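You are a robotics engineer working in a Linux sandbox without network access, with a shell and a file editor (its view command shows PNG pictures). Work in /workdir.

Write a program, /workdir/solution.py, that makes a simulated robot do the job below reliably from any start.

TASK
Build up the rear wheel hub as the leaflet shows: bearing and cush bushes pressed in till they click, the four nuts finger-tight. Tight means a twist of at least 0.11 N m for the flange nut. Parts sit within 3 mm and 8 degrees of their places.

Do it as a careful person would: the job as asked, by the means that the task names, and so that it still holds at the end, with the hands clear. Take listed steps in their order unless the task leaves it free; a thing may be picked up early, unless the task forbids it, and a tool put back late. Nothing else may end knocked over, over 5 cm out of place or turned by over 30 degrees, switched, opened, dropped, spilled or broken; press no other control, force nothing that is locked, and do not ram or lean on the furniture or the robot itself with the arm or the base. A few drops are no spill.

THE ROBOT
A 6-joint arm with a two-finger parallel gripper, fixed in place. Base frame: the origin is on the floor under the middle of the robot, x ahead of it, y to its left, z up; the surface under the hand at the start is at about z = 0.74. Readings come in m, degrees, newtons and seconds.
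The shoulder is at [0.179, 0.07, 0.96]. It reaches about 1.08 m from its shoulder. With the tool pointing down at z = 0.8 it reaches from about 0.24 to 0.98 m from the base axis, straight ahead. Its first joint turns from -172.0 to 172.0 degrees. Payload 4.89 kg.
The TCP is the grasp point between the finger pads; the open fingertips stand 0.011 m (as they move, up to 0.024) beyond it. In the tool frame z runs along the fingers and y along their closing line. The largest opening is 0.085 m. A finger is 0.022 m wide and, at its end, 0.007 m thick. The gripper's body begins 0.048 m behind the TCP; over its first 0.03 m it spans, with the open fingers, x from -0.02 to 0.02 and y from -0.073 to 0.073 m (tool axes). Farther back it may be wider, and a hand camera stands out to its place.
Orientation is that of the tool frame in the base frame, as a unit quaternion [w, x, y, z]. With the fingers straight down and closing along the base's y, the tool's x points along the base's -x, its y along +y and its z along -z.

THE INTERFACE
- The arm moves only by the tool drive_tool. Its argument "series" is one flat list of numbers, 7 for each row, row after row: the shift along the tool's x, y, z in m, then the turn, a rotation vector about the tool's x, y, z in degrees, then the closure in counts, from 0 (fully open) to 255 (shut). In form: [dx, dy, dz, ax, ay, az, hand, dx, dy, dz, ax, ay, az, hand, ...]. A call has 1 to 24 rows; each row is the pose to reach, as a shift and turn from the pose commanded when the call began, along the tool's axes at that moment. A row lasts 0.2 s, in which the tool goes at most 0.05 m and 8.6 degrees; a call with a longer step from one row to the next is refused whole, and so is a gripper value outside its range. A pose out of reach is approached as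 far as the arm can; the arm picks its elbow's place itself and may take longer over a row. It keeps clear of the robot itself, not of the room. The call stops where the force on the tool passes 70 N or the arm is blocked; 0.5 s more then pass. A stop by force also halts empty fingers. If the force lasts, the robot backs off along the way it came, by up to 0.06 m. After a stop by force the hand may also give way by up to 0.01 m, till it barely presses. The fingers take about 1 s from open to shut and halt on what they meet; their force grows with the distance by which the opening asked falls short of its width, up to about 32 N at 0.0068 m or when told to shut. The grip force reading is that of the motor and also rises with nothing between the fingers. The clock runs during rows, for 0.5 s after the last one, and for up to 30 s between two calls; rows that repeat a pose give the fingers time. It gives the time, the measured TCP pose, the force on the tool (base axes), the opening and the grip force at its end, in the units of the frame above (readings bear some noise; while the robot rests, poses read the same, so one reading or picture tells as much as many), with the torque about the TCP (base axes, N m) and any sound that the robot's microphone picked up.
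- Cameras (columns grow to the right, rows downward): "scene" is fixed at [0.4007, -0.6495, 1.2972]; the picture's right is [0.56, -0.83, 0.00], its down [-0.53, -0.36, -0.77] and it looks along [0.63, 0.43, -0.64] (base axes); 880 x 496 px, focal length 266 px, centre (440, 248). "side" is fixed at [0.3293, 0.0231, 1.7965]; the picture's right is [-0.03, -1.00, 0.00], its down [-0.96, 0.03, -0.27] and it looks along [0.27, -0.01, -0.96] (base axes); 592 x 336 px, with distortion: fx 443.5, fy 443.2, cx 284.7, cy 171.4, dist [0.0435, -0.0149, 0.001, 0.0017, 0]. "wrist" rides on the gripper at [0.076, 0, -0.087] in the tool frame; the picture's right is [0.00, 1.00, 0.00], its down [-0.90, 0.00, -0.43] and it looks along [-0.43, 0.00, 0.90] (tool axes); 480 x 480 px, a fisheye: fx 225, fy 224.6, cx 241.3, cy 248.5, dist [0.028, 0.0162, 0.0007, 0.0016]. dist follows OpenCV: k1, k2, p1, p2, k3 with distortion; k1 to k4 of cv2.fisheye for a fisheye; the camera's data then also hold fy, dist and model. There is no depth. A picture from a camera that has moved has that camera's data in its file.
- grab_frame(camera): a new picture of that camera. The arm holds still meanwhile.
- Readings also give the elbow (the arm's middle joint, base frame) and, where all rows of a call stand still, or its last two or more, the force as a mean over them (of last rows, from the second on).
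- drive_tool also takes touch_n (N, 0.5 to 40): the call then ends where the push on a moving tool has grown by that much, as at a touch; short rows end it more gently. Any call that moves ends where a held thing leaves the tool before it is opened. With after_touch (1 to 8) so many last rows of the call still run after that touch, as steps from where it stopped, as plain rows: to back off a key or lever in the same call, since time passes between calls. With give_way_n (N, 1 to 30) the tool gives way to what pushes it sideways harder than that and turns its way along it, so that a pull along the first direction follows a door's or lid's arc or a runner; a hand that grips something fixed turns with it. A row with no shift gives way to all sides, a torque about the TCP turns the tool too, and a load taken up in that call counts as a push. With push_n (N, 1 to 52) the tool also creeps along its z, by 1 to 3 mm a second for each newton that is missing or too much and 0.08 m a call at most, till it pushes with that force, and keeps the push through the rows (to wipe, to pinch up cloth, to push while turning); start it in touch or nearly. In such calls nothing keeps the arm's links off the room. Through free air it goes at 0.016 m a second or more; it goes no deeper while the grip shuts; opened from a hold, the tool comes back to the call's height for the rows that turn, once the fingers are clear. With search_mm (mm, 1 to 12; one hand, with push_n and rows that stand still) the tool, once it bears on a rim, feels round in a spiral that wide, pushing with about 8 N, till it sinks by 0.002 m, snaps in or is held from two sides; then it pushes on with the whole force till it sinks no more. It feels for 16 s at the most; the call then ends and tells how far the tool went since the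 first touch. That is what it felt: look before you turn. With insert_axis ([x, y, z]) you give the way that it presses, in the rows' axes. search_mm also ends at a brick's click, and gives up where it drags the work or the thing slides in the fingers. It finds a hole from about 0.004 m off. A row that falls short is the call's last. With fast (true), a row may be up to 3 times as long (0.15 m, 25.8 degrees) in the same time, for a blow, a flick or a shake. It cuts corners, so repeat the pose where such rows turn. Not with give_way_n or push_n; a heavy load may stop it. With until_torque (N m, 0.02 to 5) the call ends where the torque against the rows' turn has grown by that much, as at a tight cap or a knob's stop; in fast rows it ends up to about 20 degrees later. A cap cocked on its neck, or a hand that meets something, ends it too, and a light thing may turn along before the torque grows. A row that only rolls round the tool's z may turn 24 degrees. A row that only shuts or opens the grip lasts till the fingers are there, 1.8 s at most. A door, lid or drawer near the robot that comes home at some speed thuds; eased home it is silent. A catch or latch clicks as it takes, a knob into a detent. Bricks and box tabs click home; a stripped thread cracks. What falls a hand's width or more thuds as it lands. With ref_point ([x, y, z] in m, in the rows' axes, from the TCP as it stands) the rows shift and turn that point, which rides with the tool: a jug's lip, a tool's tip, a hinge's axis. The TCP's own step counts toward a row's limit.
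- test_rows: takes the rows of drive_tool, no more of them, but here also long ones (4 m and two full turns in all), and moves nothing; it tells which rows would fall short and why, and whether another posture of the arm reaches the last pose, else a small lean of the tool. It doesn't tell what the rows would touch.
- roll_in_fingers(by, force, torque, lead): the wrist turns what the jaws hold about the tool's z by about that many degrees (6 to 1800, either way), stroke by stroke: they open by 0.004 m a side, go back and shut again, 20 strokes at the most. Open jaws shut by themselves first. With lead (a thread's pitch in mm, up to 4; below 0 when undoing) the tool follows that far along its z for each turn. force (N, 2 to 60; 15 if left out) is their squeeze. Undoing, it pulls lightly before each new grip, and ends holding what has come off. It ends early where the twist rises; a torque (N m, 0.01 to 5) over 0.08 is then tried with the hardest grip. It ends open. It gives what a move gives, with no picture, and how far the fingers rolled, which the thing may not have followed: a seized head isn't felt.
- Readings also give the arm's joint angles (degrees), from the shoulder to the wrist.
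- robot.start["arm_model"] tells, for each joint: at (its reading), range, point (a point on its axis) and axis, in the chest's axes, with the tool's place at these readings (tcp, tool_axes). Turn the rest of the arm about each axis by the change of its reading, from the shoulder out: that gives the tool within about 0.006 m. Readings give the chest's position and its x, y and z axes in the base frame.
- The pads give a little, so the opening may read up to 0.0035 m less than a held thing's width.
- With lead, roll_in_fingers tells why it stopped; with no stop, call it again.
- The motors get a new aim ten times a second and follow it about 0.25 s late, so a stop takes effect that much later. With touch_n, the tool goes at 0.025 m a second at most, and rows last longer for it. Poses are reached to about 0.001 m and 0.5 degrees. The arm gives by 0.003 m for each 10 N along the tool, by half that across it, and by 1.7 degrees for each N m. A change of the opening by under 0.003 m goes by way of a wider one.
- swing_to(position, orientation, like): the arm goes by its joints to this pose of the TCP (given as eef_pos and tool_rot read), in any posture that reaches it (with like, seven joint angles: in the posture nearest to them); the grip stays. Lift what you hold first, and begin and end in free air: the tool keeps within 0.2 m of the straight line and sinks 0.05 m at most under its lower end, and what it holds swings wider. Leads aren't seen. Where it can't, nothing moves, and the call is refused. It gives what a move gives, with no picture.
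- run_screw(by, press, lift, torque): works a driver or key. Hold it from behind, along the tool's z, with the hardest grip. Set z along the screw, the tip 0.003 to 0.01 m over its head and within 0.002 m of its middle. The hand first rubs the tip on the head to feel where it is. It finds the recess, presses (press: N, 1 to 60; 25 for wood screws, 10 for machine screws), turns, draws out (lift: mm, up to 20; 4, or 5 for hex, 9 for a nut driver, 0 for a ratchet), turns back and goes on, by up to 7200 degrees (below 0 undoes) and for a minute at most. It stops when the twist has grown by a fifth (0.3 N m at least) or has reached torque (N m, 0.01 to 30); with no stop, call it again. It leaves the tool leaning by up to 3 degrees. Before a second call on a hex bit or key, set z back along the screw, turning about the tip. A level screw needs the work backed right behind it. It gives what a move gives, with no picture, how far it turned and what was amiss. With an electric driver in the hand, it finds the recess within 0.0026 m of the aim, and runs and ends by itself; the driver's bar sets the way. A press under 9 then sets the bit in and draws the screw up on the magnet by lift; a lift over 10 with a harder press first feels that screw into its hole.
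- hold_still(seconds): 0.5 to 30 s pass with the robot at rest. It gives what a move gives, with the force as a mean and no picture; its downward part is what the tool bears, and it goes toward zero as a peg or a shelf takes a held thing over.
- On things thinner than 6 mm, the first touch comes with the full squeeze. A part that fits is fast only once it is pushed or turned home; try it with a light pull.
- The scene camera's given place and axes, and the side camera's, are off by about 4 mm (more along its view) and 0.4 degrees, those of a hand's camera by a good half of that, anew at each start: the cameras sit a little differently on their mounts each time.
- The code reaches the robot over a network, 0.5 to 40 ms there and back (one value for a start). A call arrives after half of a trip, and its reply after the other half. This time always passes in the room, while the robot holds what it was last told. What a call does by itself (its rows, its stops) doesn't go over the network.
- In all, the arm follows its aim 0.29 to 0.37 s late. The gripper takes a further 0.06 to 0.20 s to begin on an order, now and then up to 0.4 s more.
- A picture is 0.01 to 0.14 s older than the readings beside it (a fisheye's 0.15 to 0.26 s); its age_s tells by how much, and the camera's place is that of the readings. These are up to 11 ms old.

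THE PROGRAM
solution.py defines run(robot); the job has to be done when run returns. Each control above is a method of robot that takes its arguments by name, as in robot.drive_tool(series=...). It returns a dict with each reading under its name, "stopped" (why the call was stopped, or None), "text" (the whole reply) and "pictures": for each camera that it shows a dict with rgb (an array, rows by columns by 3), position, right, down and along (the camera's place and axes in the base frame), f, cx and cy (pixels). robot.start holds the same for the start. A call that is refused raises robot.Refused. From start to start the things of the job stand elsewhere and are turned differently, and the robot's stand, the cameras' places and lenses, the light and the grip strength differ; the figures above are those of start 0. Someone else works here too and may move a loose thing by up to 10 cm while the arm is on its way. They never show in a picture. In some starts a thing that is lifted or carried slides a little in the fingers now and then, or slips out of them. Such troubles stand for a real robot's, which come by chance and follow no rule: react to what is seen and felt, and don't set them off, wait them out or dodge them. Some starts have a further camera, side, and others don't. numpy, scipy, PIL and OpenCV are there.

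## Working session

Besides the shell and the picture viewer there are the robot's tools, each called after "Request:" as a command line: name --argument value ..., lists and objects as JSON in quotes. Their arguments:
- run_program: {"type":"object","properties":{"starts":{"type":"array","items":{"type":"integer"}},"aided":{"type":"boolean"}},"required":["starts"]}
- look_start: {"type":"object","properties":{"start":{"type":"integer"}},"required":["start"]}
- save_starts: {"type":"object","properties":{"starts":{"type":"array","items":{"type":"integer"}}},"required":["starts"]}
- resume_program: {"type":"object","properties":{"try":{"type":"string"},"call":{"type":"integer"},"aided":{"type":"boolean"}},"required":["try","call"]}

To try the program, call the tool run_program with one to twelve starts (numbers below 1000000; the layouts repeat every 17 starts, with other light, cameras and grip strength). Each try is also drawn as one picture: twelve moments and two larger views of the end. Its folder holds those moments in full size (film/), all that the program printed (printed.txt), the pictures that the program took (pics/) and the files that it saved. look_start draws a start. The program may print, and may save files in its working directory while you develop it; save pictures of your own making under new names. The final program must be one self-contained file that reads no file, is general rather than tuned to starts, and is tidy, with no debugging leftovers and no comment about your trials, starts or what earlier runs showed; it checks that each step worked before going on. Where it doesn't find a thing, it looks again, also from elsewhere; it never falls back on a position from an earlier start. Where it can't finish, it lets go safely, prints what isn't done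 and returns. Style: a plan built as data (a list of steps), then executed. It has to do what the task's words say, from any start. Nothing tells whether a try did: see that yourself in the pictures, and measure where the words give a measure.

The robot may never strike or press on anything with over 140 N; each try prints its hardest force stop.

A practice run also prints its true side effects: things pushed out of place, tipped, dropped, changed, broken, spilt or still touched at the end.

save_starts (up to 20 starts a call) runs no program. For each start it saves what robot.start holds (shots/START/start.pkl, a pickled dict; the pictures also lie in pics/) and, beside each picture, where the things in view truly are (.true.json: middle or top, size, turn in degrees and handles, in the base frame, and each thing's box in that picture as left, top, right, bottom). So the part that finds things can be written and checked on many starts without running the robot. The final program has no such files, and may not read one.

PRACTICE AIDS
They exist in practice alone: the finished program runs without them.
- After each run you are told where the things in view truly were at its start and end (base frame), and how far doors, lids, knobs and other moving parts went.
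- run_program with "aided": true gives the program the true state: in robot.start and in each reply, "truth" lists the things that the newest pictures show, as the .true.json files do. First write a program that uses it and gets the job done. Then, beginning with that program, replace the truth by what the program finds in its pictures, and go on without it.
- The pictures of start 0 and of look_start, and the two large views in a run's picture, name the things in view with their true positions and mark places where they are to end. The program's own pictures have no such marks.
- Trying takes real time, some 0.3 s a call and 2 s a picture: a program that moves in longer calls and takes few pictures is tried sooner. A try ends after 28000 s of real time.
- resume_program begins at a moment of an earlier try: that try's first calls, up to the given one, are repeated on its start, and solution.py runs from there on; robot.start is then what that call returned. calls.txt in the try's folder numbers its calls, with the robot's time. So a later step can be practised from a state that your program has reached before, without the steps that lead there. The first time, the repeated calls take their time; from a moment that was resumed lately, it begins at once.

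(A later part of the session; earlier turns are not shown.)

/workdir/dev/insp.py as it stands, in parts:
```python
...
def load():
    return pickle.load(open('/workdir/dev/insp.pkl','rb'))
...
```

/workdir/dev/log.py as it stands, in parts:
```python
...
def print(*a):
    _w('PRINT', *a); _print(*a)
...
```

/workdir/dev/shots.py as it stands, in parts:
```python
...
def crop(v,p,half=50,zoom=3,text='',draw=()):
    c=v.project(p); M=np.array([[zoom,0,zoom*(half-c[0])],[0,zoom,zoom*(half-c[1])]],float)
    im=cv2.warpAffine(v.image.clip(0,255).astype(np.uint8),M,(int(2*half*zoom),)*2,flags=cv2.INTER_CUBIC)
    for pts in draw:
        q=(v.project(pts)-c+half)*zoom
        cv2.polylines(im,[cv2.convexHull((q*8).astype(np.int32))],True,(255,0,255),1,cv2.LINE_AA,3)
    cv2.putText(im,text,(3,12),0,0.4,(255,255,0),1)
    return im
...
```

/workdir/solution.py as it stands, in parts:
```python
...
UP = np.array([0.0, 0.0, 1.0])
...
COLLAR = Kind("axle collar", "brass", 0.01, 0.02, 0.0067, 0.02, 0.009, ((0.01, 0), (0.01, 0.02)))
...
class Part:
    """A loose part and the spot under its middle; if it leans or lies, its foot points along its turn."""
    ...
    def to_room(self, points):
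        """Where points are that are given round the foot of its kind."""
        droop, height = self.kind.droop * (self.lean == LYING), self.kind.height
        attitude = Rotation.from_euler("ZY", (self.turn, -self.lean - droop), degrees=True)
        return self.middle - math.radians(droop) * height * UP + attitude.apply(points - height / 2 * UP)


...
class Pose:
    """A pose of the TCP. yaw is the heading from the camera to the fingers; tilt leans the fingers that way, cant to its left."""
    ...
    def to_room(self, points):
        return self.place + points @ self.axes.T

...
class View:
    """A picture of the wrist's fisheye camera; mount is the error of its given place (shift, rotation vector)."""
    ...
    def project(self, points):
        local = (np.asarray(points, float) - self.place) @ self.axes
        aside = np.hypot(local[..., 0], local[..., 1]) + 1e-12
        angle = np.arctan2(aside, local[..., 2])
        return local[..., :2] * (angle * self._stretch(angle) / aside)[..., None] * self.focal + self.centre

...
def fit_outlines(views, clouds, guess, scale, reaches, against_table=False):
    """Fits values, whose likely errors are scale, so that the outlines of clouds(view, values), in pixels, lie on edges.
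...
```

View /workdir/v/a.png

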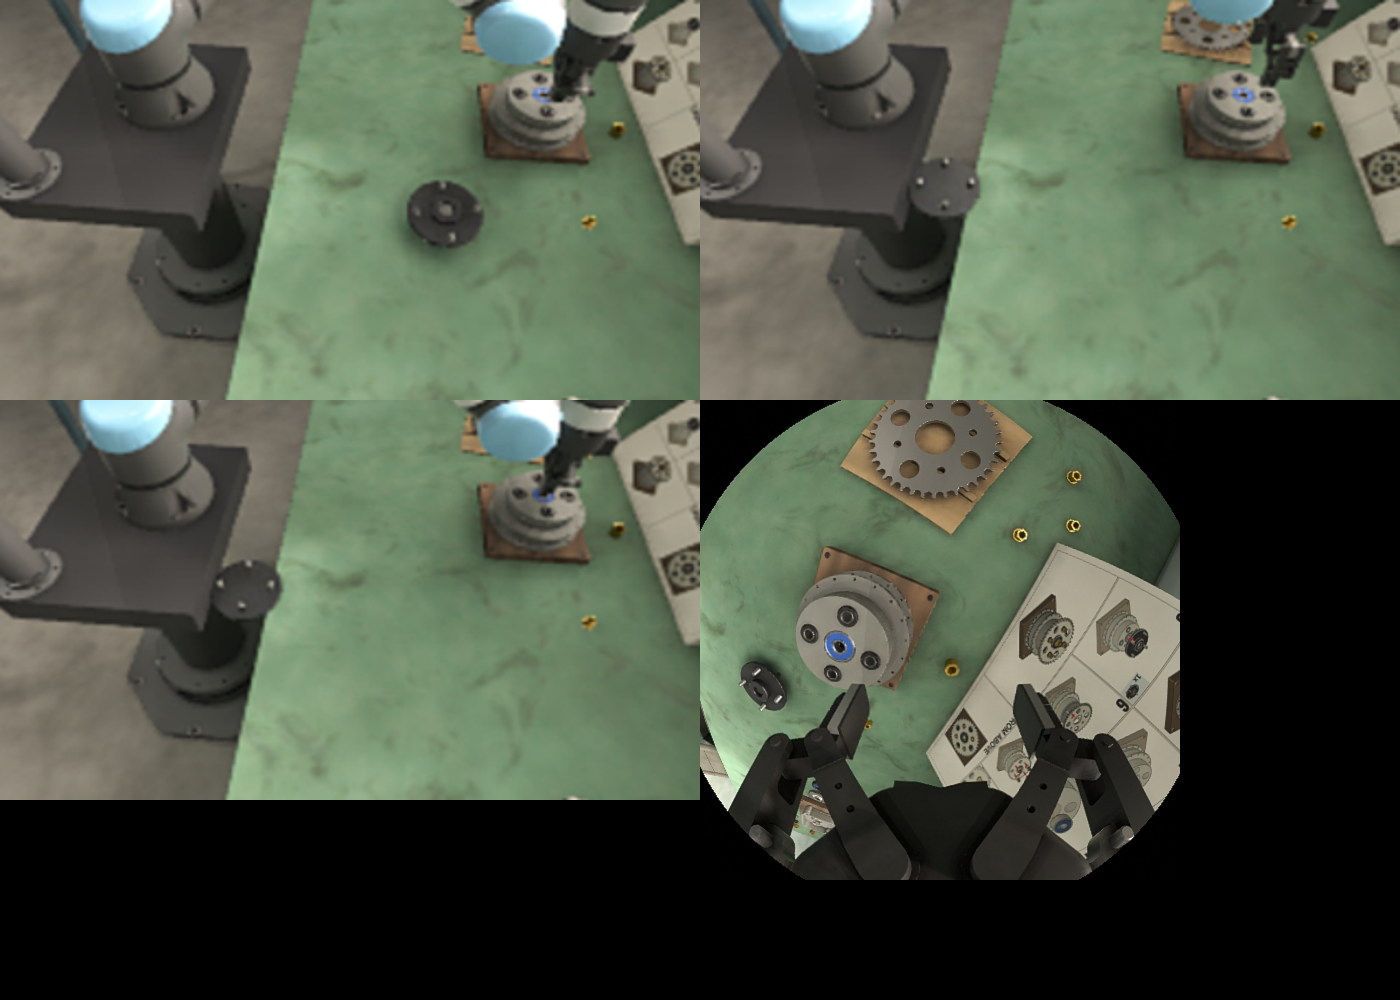

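```bash
cd /workdir; awk '$2>1120 && $2<1500 {printf "%s:%s:%s ", $1, $2, substr($4,1,4)}' runs/059_start160/calls.txt | cut -c1-2600; ls runs/059_start160/film
```

```text
583:1122.8:driv 584:1124.1:driv 585:1127.5:driv 586:1128.5:swin 587:1129.8:driv 588:1135.1:driv 589:1136.4:driv 590:1139.7:driv 591:1140.7:swin 592:1141.8:driv 593:1147.1:driv 594:1148.2:driv 595:1151.5:driv 596:1152.5:swin 597:1153.8:driv 598:1155.3:driv 599:1156.3:driv 600:1157.2:driv 601:1158.1:driv 602:1159.1:driv 603:1160.9:driv 604:1162.0:driv 605:1164.5:driv 606:1165.6:driv 607:1170.1:driv 608:1170.2:grab 609:1173.1:driv 610:1173.2:grab 611:1176.1:driv 612:1176.2:grab 613:1179.1:driv 614:1179.1:grab 615:1184.2:driv 616:1184.3:grab 617:1189.0:driv 618:1189.1:grab 619:1191.5:driv 620:1192.4:swin 621:1194.3:driv 622:1195.7:driv 623:1196.8:driv 624:1198.9:driv 625:1200.0:driv 626:1201.3:driv 627:1202.4:driv 628:1205.8:driv 629:1205.8:grab 630:1208.8:driv 631:1208.8:grab 632:1211.7:driv 633:1211.8:grab 634:1214.7:driv 635:1214.8:grab 636:1218.3:driv 637:1218.4:grab 638:1221.5:driv 639:1221.5:grab 640:1224.1:driv 641:1224.2:grab 642:1227.3:driv 643:1227.3:grab 644:1230.5:driv 645:1230.5:grab 646:1233.1:driv 647:1233.1:grab 648:1237.3:driv 649:1237.3:grab 650:1273.0:driv 651:1273.1:grab 652:1277.9:driv 653:1277.9:grab 654:1281.0:driv 655:1282.1:driv 656:1284.4:driv 657:1284.5:grab 658:1287.4:driv 659:1287.4:grab 660:1290.4:driv 661:1290.4:grab 662:1293.4:driv 663:1293.4:grab 664:1297.0:driv 665:1297.0:grab 666:1300.2:driv 667:1300.2:grab 668:1302.8:driv 669:1302.8:grab 670:1306.0:driv 671:1306.0:grab 672:1309.1:driv 673:1309.2:grab 674:1311.7:driv 675:1311.8:grab 676:1315.9:driv 677:1316.0:grab 678:1351.7:driv 679:1351.7:grab 680:1356.9:driv 681:1358.0:driv 682:1358.1:grab 683:1361.3:driv 684:1362.4:driv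 685:1367.6:driv 686:1370.1:driv 687:1370.1:grab 688:1373.1:driv 689:1373.1:grab 690:1376.1:driv 691:1376.1:grab 692:1379.1:driv 693:1379.1:grab 694:1382.7:driv 695:1382.7:grab 696:1385.9:driv 697:1385.9:grab 698:1388.5:driv 699:1388.5:grab 700:1391.7:driv 701:1391.7:grab 702:1394.9:driv 703:1394.9:grab 704:1397.5:driv 705:1397.5:grab 706:1401.6:driv 707:1401.7:grab 708:1436.0:driv 709:1436.0:grab 710:1440.8:driv 711:1440.9:grab 712:1443.8:driv 713:1445.0:driv 714:1449.7:driv 715:1449.7:grab 716:1452.7:driv 717:1452.7:grab 718:1455.7:driv 719:1455.7:grab 720:1458.7:driv 721:1458.7:grab 722:1462.3:driv 723:1462.3:grab 724:1465.5:driv 725:1465.5:grab 726:1468.0:driv 727:1468.1:grab 728:1471.3:driv 729:1471.3:grab 730:1474.5:driv 731:1474.5:grab 732:1477.1:driv 733:1477.1:grab 734:1481.3:driv 735:1481.3:grab 
00_0s.png
01_52s.png
02_115s.png
03_186s.png
04_292s.png
05_454s.png
06_700s.png
07_868s.png
08_1072s.png
09_1352s.png
10_1687s.png
11_2051s.png
```

View /workdir/runs/059_start160/film.png

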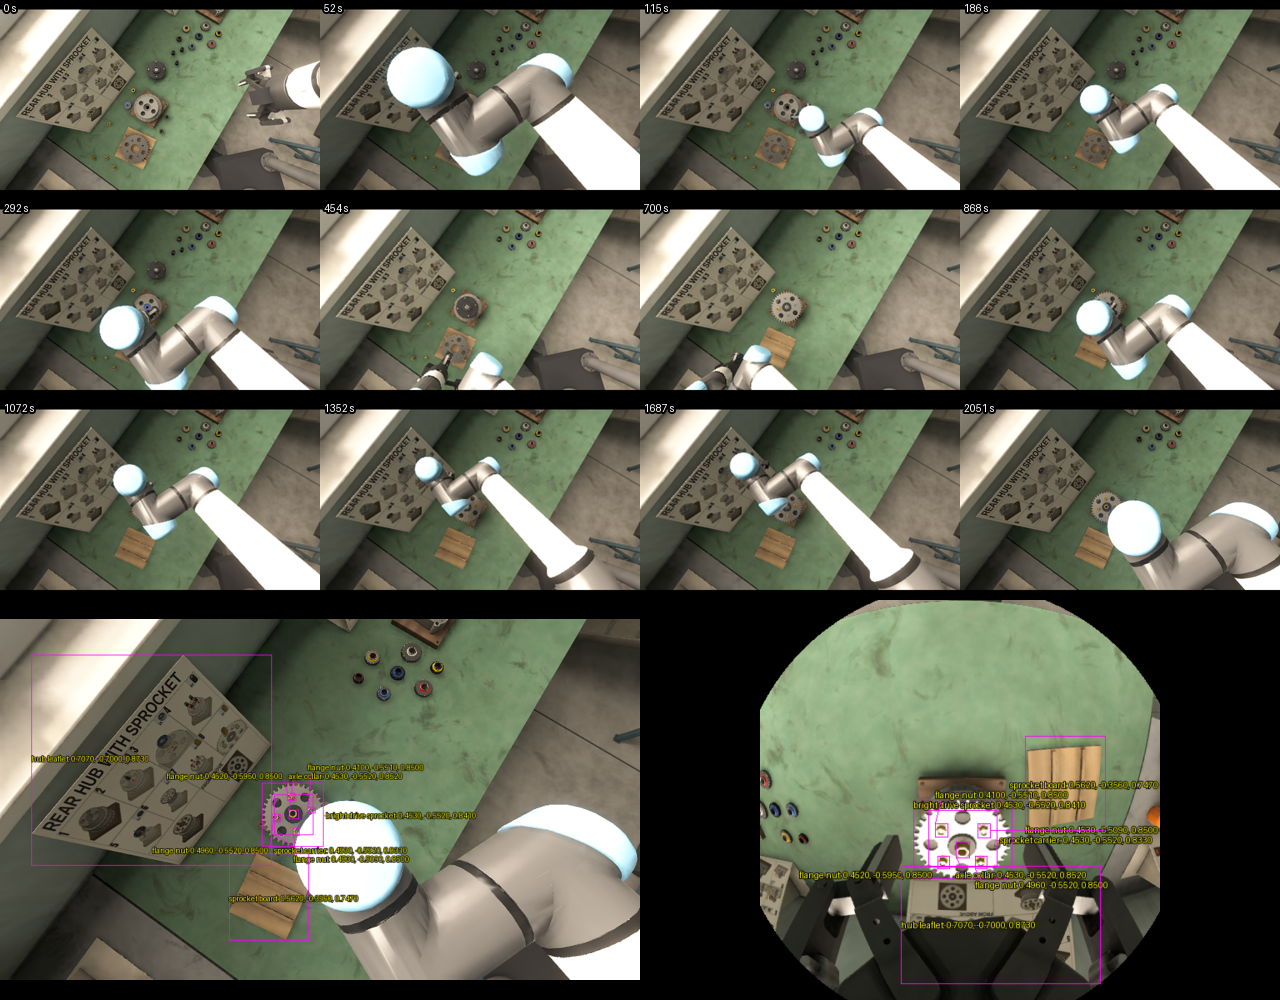

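```bash
cd /workdir; python3 - <<'EOF'
from PIL import Image, ImageDraw
rows = [l.split() for l in open('runs/059_start160/calls.txt')]
ids = []
for i, r in enumerate(rows):
    if i and float(r[1]) - float(rows[i-1][1]) > 20 and int(r[0]) > 640:
        ids += [int(x[0]) for x in rows[i:i+6] if x[3].startswith('grab')][:2]
print(ids)
W = Image.new('RGB', (1920, 1440))
for k, i in enumerate([629] + ids[:7] + ids[-4:]):
    im = Image.open('runs/059_start160/pics/%03d_wrist.png' % i).convert('RGB'); ImageDraw.Draw(im).text((5, 5), str(i))
    W.paste(im, (480*(k%4), 480*(k//4)))
W.save('v/a.png')
EOF
```

```text
[651, 653, 679, 682, 709, 711, 737, 739, 765, 768, 795, 797, 824, 826, 852, 854, 880, 882, 909, 911]Traceback (most recent call last):
  File "<stdin>", line 10, in <module>
    fp = builtins.open(filename, "rb")
FileNotFoundError: [Errno 2] No such file or directory: 'runs/059_start160/pics/629_wrist.png'
```

View /workdir/v/a.png

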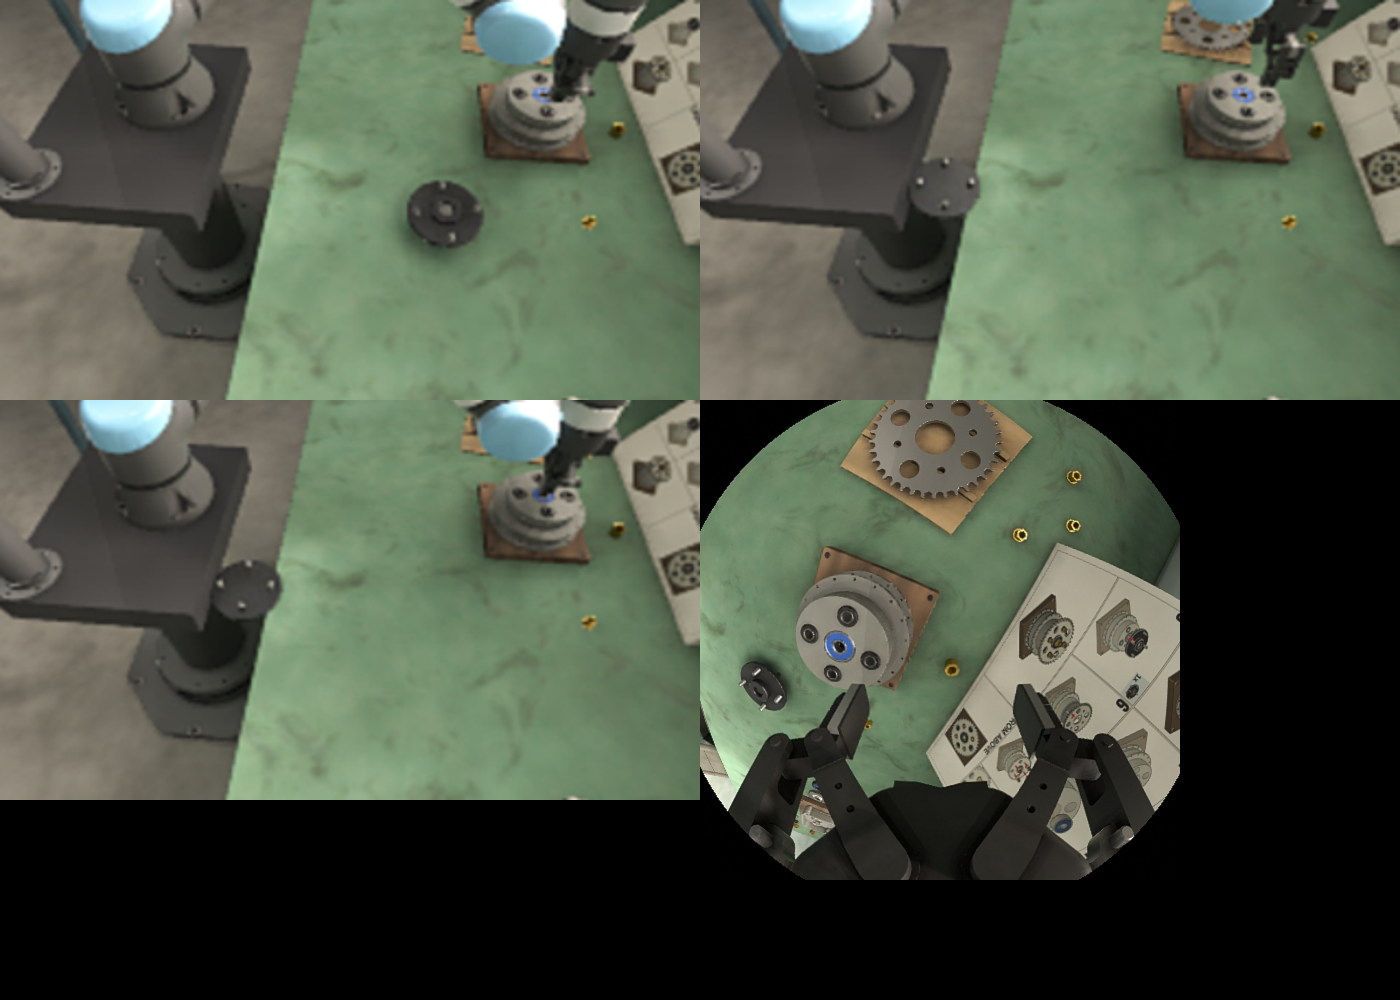

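```bash
cd /workdir; ls runs/059_start160/pics | grep png | sed 's/_wrist.png//' | tr '\n' ' '; df -h /workdir | tail -1; du -sh runs
```

```text
000_scene.png 000_side.png 000 004 007 009 012 016 021 023 026 028 031 033 036 038 040 043 045 048 050 053 055 058 061 063 066 068 072 075 085 099 102 104 106 109 111 119 131 133 136 138 140 143 151 162 164 166 169 171 173 181 192 195 197 199 201 204 211 222 224 227 229 231 233 241 252 254 256 258 261 269 280 282 284 286 289 296 304 311 326 328 330 332 335 337 339 341 348 409 411 413 415 417 419 422 424 431 490 492 494 496 498 500 502 504 512 570 572 574 576 578 580 582 584 592 599 601 608 665 667 669 671 673 675 687 689 691 693 695 697 699 701 703 705 707 710 712 716 718 720 722 724 726 728 730 732 734 736 739 742 747 749 751 753 755 757 759 761 763 765 767 770 772 776 778 780 782 784 786 788 790 792 794 796 799 801 805 807 809 811 813 815 817 819 821 823 825 827 831 836 838 840 842 844 846 848 850 852 854 856 858 861 866 868 870 872 874 876 878 880 882 884 886 888 890 895 897 899 901 903 905 907 909 911 913 915 917 919 923 925 927 929 931 934 936 938 940 942 944 946 948 961 963 965 968 970 972 974 976 978 985 /dev/vda        252G   16G   66G  20% /
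14G	runs
```

```bash
cd /workdir; cat > dev/pp.py <<'EOF'
import glob, os
from PIL import Image, ImageDraw
def picmap(run):
    rows = [l.split() for l in open(f'runs/{run}/calls.txt')]
    grabs = [int(r[0]) for r in rows if r[3].startswith('grab')]
    pics = sorted(glob.glob(f'runs/{run}/pics/*_wrist.png'), key=lambda p: int(os.path.basename(p).split('_')[0]))[1:]
    assert len(grabs) == len(pics), (len(grabs), len(pics))
    return rows, dict(zip(grabs, pics))
def sheet(run, ids, cols=4):
    rows, m = picmap(run)
    W = Image.new('RGB', (480 * cols, 480 * -(-len(ids) // cols)))
    for k, i in enumerate(ids):
        im = Image.open(m[i]).convert('RGB'); ImageDraw.Draw(im).text((5, 5), str(i))
        W.paste(im, (480 * (k % cols), 480 * (k // cols)))
    W.save('v/a.png')
EOF
python3 -c "
import sys; sys.path[:0]=['dev']
from pp import *
sheet('059_start160', [629, 651, 653, 679, 682, 709, 711, 737, 880, 882, 909, 911])"
```

```text
(no output)
```

View /workdir/v/a.png

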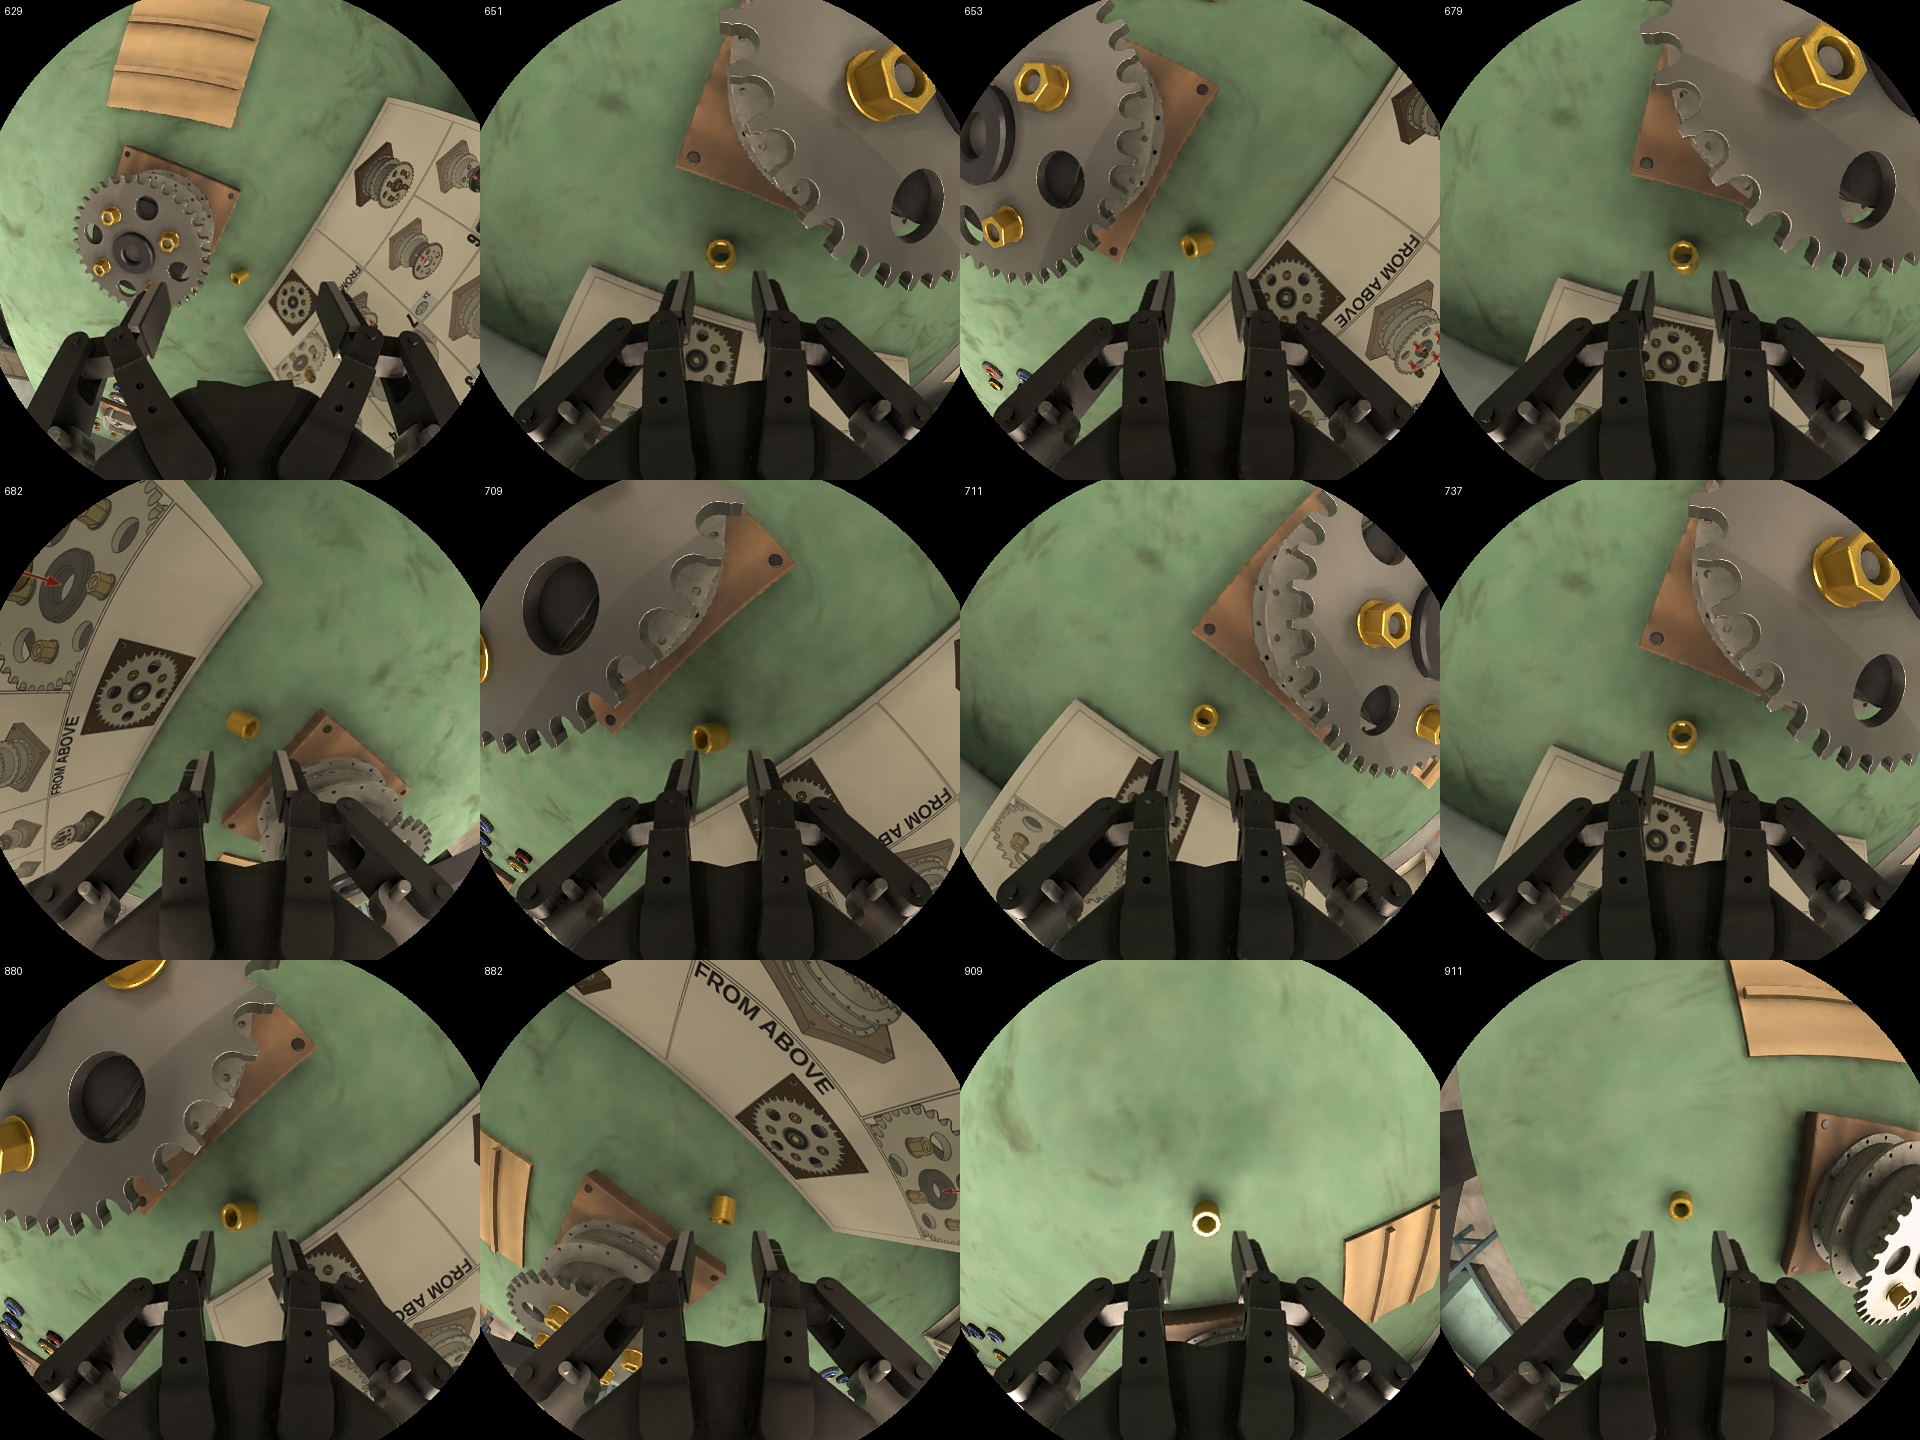

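```bash
cd /workdir; cat runs/059_start160/pics/710_wrist.json; cat > dev/t40.py <<'EOF'
import sys, json; sys.path[:0]=['dev','.']
from pp import *
import numpy as np, solution as S
from solution import *
rows, m = picmap('059_start160')
def view(i):
    j = json.load(open(m[i].replace('.png', '.json'))); j['rgb'] = np.array(Image.open(m[i]).convert('RGB'))
    v = View(j, Pose(np.array([0, 0, 5.]), 0), 0.034, np.zeros(6)); v.clear[:] = 1
    return v
V = [view(i) for i in (651, 653, 682, 709, 711, 882)]
px = [(241, 256), (237, 245), (243, 243), (232, 258), (244, 239), (243, 250)]
def res(p): return np.concatenate([v.project(p) - q for v, q in zip(V, px)])
mid = least_squares(res, [0.52, -0.66, 0.75]).x; print(mid, res(mid).round(1))
best = []
for turn in range(0, 360, 45):
  for lean in (0.1, 30, 60, 89):
    def placed(x):
        p = Part(COLLAR, x[:3], x[3], x[4]); return replace(p, spot=p.spot - p.height / 2 * UP)
    f = fit_outlines(V, lambda v, x: [v.project(placed(x).to_room(COLLAR.hull))], [*mid, turn, lean], [.003]*3 + [30, 20], (6, 3, 2), True)
    best.append((round(f.support, 2), f.values.round(4).tolist()))
print(*sorted(best)[-6:], sep='\n')
W = Image.new('RGB', (1800, 300))
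for k, (v, q) in enumerate(zip(V, px)):
    W.paste(Image.fromarray(v.image.astype(np.uint8)).crop((q[0]-30, q[1]-30, q[0]+30, q[1]+30)).resize((300, 300), Image.BICUBIC), (300*k, 0))
W.save('v/a.png')
EOF
python3 dev/t40.py
```

```text
{"position": [0.4552, -0.6345, 0.8928], "right": [0.4091, 0.9125, 0.0017], "down": [0.8231, -0.3698, 0.4312], "along": [0.3941, -0.175, -0.9023], "f": 225.0, "cx": 241.3, "cy": 248.5, "fy": 224.6, "dist": [0.028, 0.0162, 0.0007, 0.0016], "model": "fisheye", "age_s": 0.207}[ 0.52176744 -0.66532995  0.75249222] [-1.3  0.6 -0.9 -1.2 -1.9  0.5 -2.3 -1.3 -2.   1.6 -1.2 -0.4]
(np.float64(0.57), [0.5215, -0.6643, 0.7513, -2.0718, 29.5182])
(np.float64(0.57), [0.5218, -0.6651, 0.7527, 202.8688, 55.6801])
(np.float64(0.83), [0.5219, -0.665, 0.7531, 340.0843, 44.0207])
(np.float64(0.85), [0.5218, -0.665, 0.753, -19.0784, 45.4248])
(np.float64(0.85), [0.5218, -0.665, 0.753, 340.5701, 45.2385])
(np.float64(0.86), [0.5218, -0.665, 0.753, -19.0512, 45.4484])
```

View /workdir/v/a.png

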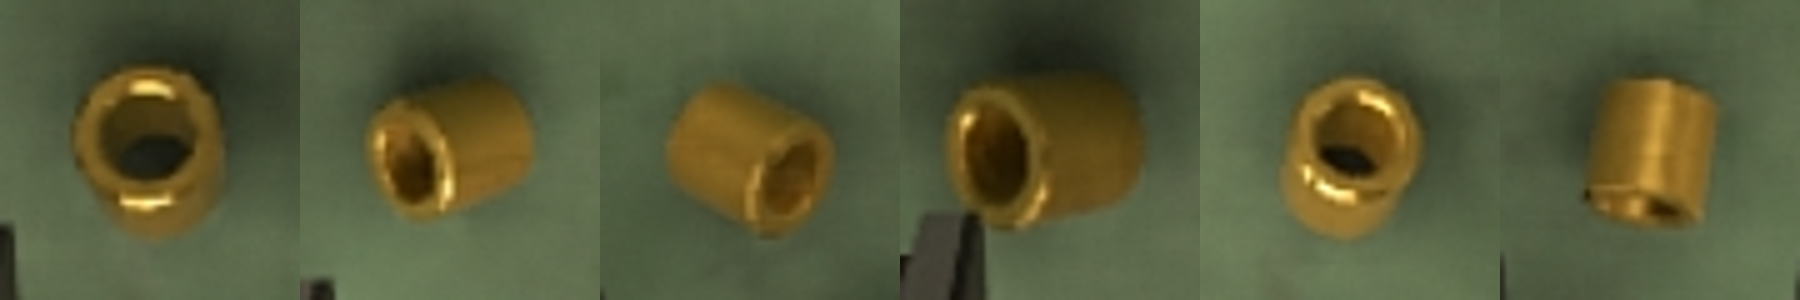

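```bash
cd /workdir; python3 - <<'EOF'
import glob, re, math
out = []
for f in sorted(glob.glob('runs/0*/log.txt')):
    L = open(f).read().splitlines()
    for i, l in enumerate(L):
        m = re.search(r'DROP (.*) offsets \[(.*), (.*)\] height (.*)', l)
        if not m or m[1] == 'None': continue
        kind, b, a, h = m[1], float(m[2]), float(m[3]), float(m[4])
        forced = 'FORCED' in L[i-1]
        nxt = None
        for k in L[i+1:i+14]:
            n = re.search(r'newcomer .* \[(.*), (.*)\] (\S+) lean (\d+) support (\S+) \| true (.*) \[.*\] (\d+)', k)
            if n and float(n[5]) > 0.55: nxt = n; break
        out.append((kind, f[5:17], 'F' if forced else 'n', round(math.hypot(b, a)), round(h), nxt and (round(math.hypot(float(nxt[1]) - b, float(nxt[2]) - a)), round(float(nxt[3])), int(nxt[7]))))
print(len(out), sum(o[2] == 'n' for o in out))
for kind in sorted({o[0] for o in out}):
    print(kind)
    print('   ', '  '.join(f"{o[2]}r{o[3]}h{o[4]}>{'?' if not o[5] else '%d/z%d/t%d' % o[5]}" for o in sorted(out, key=lambda o: o[3]) if o[0] == kind))
EOF
```

```text
167 58
axle collar
    Fr2h157>2/z115/t0  nr3h192>?  Fr37h191>156/z11/t90  Fr39h191>204/z9/t0  nr73h188>57/z9/t90  nr99h192>33/z8/t0  Fr130h191>33/z11/t90  Fr145h148>20/z9/t90  nr156h189>?  nr165h191>?  Fr250h190>34/z11/t0
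bearing
    Fr1h159>30/z93/t180  Fr1h127>2/z86/t0  Fr2h160>9/z90/t45  nr21h191>132/z8/t180  nr119h137>?  nr139h189>50/z8/t0  nr142h192>111/z6/t0  nr169h58>?  nr186h190>?  nr207h59>?  Fr225h190>8/z10/t0  nr243h59>3/z9/t0
cush bush
    Fr27h190>184/z11/t90  Fr33h189>268/z14/t0  Fr34h161>?  Fr35h163>142/z11/t90  Fr35h135>192/z12/t90  Fr36h136>105/z10/t180  Fr36h190>114/z11/t90  Fr36h162>317/z13/t90  Fr36h138>5/z96/t59  Fr36h190>194/z12/t90  Fr37h135>7/z91/t51  Fr37h134>10/z92/t46  Fr37h188>126/z11/t180  Fr37h136>77/z93/t134  Fr37h190>124/z12/t0  Fr37h190>171/z10/t90  Fr38h136>75/z12/t90  Fr38h135>6/z95/t74  Fr38h136>10/z92/t48  Fr38h136>219/z13/t90  Fr38h162>211/z14/t180  Fr38h191>46/z100/t0  Fr38h164>54/z95/t90  Fr38h135>6/z93/t58  Fr39h190>61/z96/t89  nr48h188>?  nr64h193>?  nr69h191>139/z11/t90  Fr72h191>135/z11/t90  nr81h192>157/z14/t180  nr86h191>?  Fr112h191>40/z12/t0  Fr117h190>50/z11/t0  nr143h190>?  Fr151h190>120/z12/t0  Fr163h190>?  Fr168h191>?  Fr172h191>42/z12/t180  Fr215h191>52/z13/t0  Fr220h149>?  Fr280h190>20/z10/t90
distance tube
    Fr0h144>15/z90/t55  Fr1h144>9/z88/t69  Fr1h191>7/z91/t69  Fr1h191>24/z95/t90  Fr1h167>21/z88/t43  Fr2h190>9/z89/t67  Fr2h190>10/z88/t127  Fr41h191>166/z10/t90  nr127h187>88/z23/t180  Fr128h190>62/z10/t90  nr156h189>112/z10/t90  Fr181h190>47/z11/t90
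flange nut
    Fr36h189>93/z7/t103  Fr37h189>122/z8/t97  Fr41h192>70/z111/t0  Fr41h191>86/z107/t168  Fr41h191>42/z108/t0  Fr42h154>22/z112/t97  Fr42h187>186/z8/t97  nr42h190>?  nr43h191>?  Fr43h189>17/z109/t0  Fr43h189>62/z118/t90  nr43h191>151/z7/t0  Fr43h190>40/z107/t60  Fr43h192>39/z105/t162  Fr43h154>36/z105/t22  Fr43h156>2/z117/t0  Fr44h156>1/z115/t0  Fr44h155>1/z109/t0  Fr44h188>56/z28/t0  Fr44h190>91/z108/t0  Fr46h194>16/z112/t103  Fr46h159>27/z111/t180  Fr57h190>45/z30/t0  Fr65h190>47/z6/t0  Fr70h188>22/z5/t0  Fr74h189>73/z6/t0  Fr94h189>29/z4/t0  Fr108h187>?  nr112h189>?  nr128h190>?  Fr137h145>?  nr159h190>110/z7/t0  nr183h190>111/z6/t0  nr185h53>60/z8/t180  nr190h60>6/z7/t94  nr192h190>176/z9/t180  nr192h52>68/z8/t103  Fr192h186>43/z8/t180  nr192h87>2/z6/t0  nr192h68>57/z8/t101  nr210h57>2/z8/t103  nr229h188>111/z9/t180  Fr263h190>?  Fr273h190>?  Fr284h149>?  Fr292h189>24/z8/t0  nr330h190>?  nr339h190>?
sprocket
    Fr47h192>151/z16/t172  Fr48h147>34/z120/t0  Fr48h146>46/z121/t0  Fr49h146>47/z117/t0  Fr50h188>34/z62/t52  Fr52h149>43/z116/t0  nr64h192>?  nr73h192>92/z8/t0  Fr85h191>72/z19/t10  Fr88h188>51/z39/t22  nr103h193>89/z19/t10  Fr136h190>16/z16/t7  nr149h196>?  nr202h193>?  Fr209h190>?  nr237h190>?  nr268h62>?  nr271h64>?  nr291h64>?  nr292h64>?  Fr295h190>?
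sprocket carrier
    Fr1h153>1/z90/t0  Fr1h151>2/z90/t0  Fr1h152>1/z90/t0  nr2h184>?  Fr2h150>2/z89/t0  Fr2h188>?  Fr2h150>2/z89/t0  Fr5h187>276/z20/t0  Fr24h190>316/z36/t0  nr96h188>?  Fr122h191>50/z21/t0  nr128h191>?  nr161h189>59/z19/t0  Fr165h189>56/z19/t0  Fr165h189>145/z20/t0  nr176h190>?  Fr189h191>32/z22/t0  nr219h190>?  nr220h190>58/z20/t0  nr235h157>?  nr245h184>?  nr262h79>16/z17/t0
```

```bash
cd /workdir; python3 - <<'EOF'
import sys, json; sys.path[:0]=['dev']
from pp import *
rows, m = picmap('059_start162')
for i, p in m.items():
    t = float(rows[i-1][1]) if rows[i-1][0] == str(i) else float(rows[i][1])
    if 440 < t < 720:
        j = json.load(open(p.replace('.png', '.json'))); print(i, t, j['position'], j['along'])
EOF
```

```text
232 450.2 [0.7163, 0.0562, 1.0281] [0.18, -0.3887, -0.9036]
234 453.1 [0.5579, 0.0059, 1.0252] [0.4035, -0.1547, -0.9018]
236 456.1 [0.5582, -0.1448, 1.0273] [0.4021, 0.146, -0.9039]
238 459.0 [0.7176, -0.1958, 1.0286] [0.1776, 0.3888, -0.9041]
240 464.4 [0.7576, -0.1247, 0.9203] [0.2802, 0.3247, -0.9034]
242 468.6 [0.7255, -0.062, 0.9131] [0.4309, -0.0038, -0.9024]
253 504.7 [0.7179, 0.0585, 1.0243] [0.1769, -0.3911, -0.9032]
255 507.6 [0.5565, 0.0067, 1.0268] [0.4065, -0.1493, -0.9014]
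257 510.6 [0.56, -0.1467, 1.0282] [0.3973, 0.1428, -0.9065]
259 513.5 [0.7158, -0.1979, 1.026] [0.1832, 0.391, -0.902]
261 518.2 [0.6579, -0.2459, 0.9683] [0.4333, 0.0054, -0.9012]
268 529.0 [0.5843, -0.0714, 0.9762] [0.4308, -0.004, -0.9024]
274 535.3 [0.5835, -0.0713, 0.9786] [0.4259, 0.0025, -0.9048]
280 541.5 [0.5827, -0.0706, 0.9776] [0.4296, -0.0015, -0.903]
292 560.3 [0.6201, -0.2377, 0.9648] [0.4024, -0.1538, -0.9025]
299 571.2 [0.5857, -0.0706, 0.9782] [0.4311, -0.0008, -0.9023]
305 577.6 [0.5837, -0.0684, 0.9769] [0.4305, 0.0011, -0.9026]
311 584.1 [0.585, -0.0706, 0.9773] [0.4258, 0.0008, -0.9048]
323 602.7 [0.6209, -0.2344, 0.9688] [0.4023, -0.15, -0.9032]
330 613.8 [0.5853, -0.0709, 0.9775] [0.4327, -0.0023, -0.9015]
340 631.7 [0.7173, 0.0566, 1.0269] [0.1768, -0.3895, -0.9038]
342 634.6 [0.5599, 0.0055, 1.0262] [0.4044, -0.1494, -0.9023]
344 637.5 [0.5586, -0.1441, 1.0285] [0.4018, 0.1445, -0.9043]
346 640.4 [0.7164, -0.1974, 1.027] [0.1813, 0.3879, -0.9036]
348 644.8 [0.4902, 0.0637, 0.9497] [0.0224, 0.4349, -0.9002]
355 658.2 [0.5853, -0.0203, 0.9727] [0.4384, -0.0009, -0.8988]
369 682.3 [0.7194, 0.0586, 1.0258] [0.1866, -0.3889, -0.9022]
371 685.2 [0.5599, 0.0077, 1.0277] [0.3974, -0.1544, -0.9046]
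373 688.1 [0.5568, -0.1461, 1.0291] [0.4011, 0.1499, -0.9036]
375 691.0 [0.7159, -0.2005, 1.0274] [0.1859, 0.388, -0.9027]
377 697.2 [0.5026, -0.2807, 0.8869] [0.4153, -0.111, -0.9029]
379 702.0 [0.5415, -0.3662, 0.9163] [0.1834, 0.3863, -0.904]
386 713.1 [0.6138, -0.0407, 0.981] [0.4341, 0.0021, -0.9008]
```

```bash
cd /workdir; python3 - <<'EOF'
import sys, json; sys.path[:0]=['dev']
from pp import *
rows, m = picmap('059_start158')
for i, p in m.items():
    t = [float(r[1]) for r in rows if r[0] == str(i)][0]
    if 1230 < t:
        j = json.load(open(p.replace('.png', '.json'))); print(i, t, j['position'], j['along'])
print(' '.join(f"{r[0]}:{r[1]}:{r[3][:2]}" for r in rows if float(r[1]) > 1300))
EOF
```

```text
618 1246.1 [0.6912, -0.3965, 1.0275] [-0.1441, -0.4096, -0.9008]
620 1249.0 [0.5443, -0.3212, 1.0277] [0.1735, -0.3913, -0.9037]
622 1251.9 [0.4334, -0.4271, 1.0284] [0.3933, -0.1831, -0.901]
624 1254.9 [0.5093, -0.5772, 1.0259] [0.4088, 0.1475, -0.9006]
626 1261.1 [0.1535, -0.5723, 0.8956] [0.2013, -0.3832, -0.9015]
628 1265.8 [0.1164, -0.6643, 0.9204] [0.4129, 0.1299, -0.9015]
638 1282.1 [0.6921, -0.3959, 1.0282] [-0.1474, -0.4055, -0.9021]
640 1285.0 [0.5419, -0.318, 1.0275] [0.1782, -0.3932, -0.902]
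642 1288.0 [0.4361, -0.4305, 1.025] [0.3934, -0.1794, -0.9017]
644 1290.9 [0.5088, -0.5757, 1.0284] [0.4054, 0.1453, -0.9025]
646 1294.4 [0.4973, -0.4683, 1.0935] [0.4074, -0.4144, -0.8138]
648 1297.6 [0.7087, -0.2535, 1.0926] [0.4144, -0.4139, -0.8106]
650 1300.1 [0.5926, -0.1383, 1.1012] [0.358, -0.3593, -0.8618]
652 1303.2 [0.3789, -0.3539, 1.1004] [0.358, -0.3591, -0.8619]
654 1306.3 [0.17, -0.5632, 1.1016] [0.3581, -0.3593, -0.8619]
656 1308.9 [0.2822, -0.6789, 1.0929] [0.4099, -0.4141, -0.8127]
658 1313.0 [0.5853, -0.5599, 1.1069] [-0.3079, -0.3051, -0.9012]
661 1351.1 [0.1088, -0.6649, 0.8945] [0.3659, 0.2324, -0.9012]
663 1355.8 [0.1228, -0.5683, 0.9184] [0.2912, -0.3138, -0.9037]
668 1368.1 [0.6916, -0.3956, 1.0233] [-0.1462, -0.4053, -0.9025]
670 1371.0 [0.5413, -0.3209, 1.0297] [0.1835, -0.3918, -0.9015]
672 1374.0 [0.4348, -0.4273, 1.0273] [0.3863, -0.1865, -0.9033]
674 1376.9 [0.5085, -0.5774, 1.0283] [0.412, 0.1461, -0.8994]
676 1380.4 [0.5382, -0.4225, 1.0918] [0.4063, -0.414, -0.8146]
678 1383.5 [0.7513, -0.2134, 1.0934] [0.4112, -0.4117, -0.8133]
680 1386.1 [0.6357, -0.0979, 1.1003] [0.3594, -0.3566, -0.8623]
682 1389.2 [0.4191, -0.308, 1.1011] [0.3589, -0.3651, -0.8591]
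684 1392.3 [0.2106, -0.522, 1.1003] [0.3589, -0.3647, -0.8592]
686 1394.9 [0.3302, -0.6377, 1.0955] [0.4107, -0.4077, -0.8156]
688 1399.0 [0.6264, -0.5169, 1.1024] [-0.308, -0.3082, -0.9001]
690 1433.9 [0.2372, -0.5806, 0.8932] [-0.3555, -0.2434, -0.9024]
692 1438.7 [0.2216, -0.6784, 0.9195] [-0.298, 0.3065, -0.904]
705 1473.3 [0.415, -0.2212, 0.8955] [0.1503, -0.4055, -0.9016]
707 1478.1 [0.3688, -0.3056, 0.9183] [0.4267, 0.0744, -0.9013]
714 1489.9 [0.506, -0.3896, 0.9836] [0.3034, -0.3079, -0.9017]
649:1300.1:dr 650:1300.1:gr 651:1303.2:dr 652:1303.2:gr 653:1306.3:dr 654:1306.3:gr 655:1308.9:dr 656:1308.9:gr 657:1313.0:dr 658:1313.0:gr 659:1349.0:dr 660:1351.1:dr 661:1351.1:gr 662:1355.8:dr 663:1355.8:gr 664:1361.2:dr 665:1362.3:dr 666:1363.4:dr 667:1368.1:dr 668:1368.1:gr 669:1371.0:dr 670:1371.0:gr 671:1373.9:dr 672:1374.0:gr 673:1376.9:dr 674:1376.9:gr 675:1380.4:dr 676:1380.4:gr 677:1383.5:dr 678:1383.5:gr 679:1386.1:dr 680:1386.1:gr 681:1389.2:dr 682:1389.2:gr 683:1392.3:dr 684:1392.3:gr 685:1394.9:dr 686:1394.9:gr 687:1399.0:dr 688:1399.0:gr 689:1433.9:dr 690:1433.9:gr 691:1438.7:dr 692:1438.7:gr 693:1444.7:dr 694:1445.8:dr 695:1446.7:sw 696:1448.6:dr 697:1450.1:dr 698:1451.2:dr 699:1456.9:dr 700:1461.8:dr 701:1464.9:dr 702:1466.0:dr 703:1467.0:dr 704:1473.3:dr 705:1473.3:gr 706:1478.1:dr 707:1478.1:gr 708:1480.7:dr 709:1481.5:sw 710:1483.4:dr 711:1484.9:dr 712:1486.0:dr 713:1489.9:dr 714:1489.9:gr 715:1490.9:sw 716:1493.3:dr 717:1494.8:dr 718:1495.9:dr 719:1497.0:dr 720:1497.9:dr 721:1501.4:dr 722:1502.5:dr 723:1504.8:dr
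```

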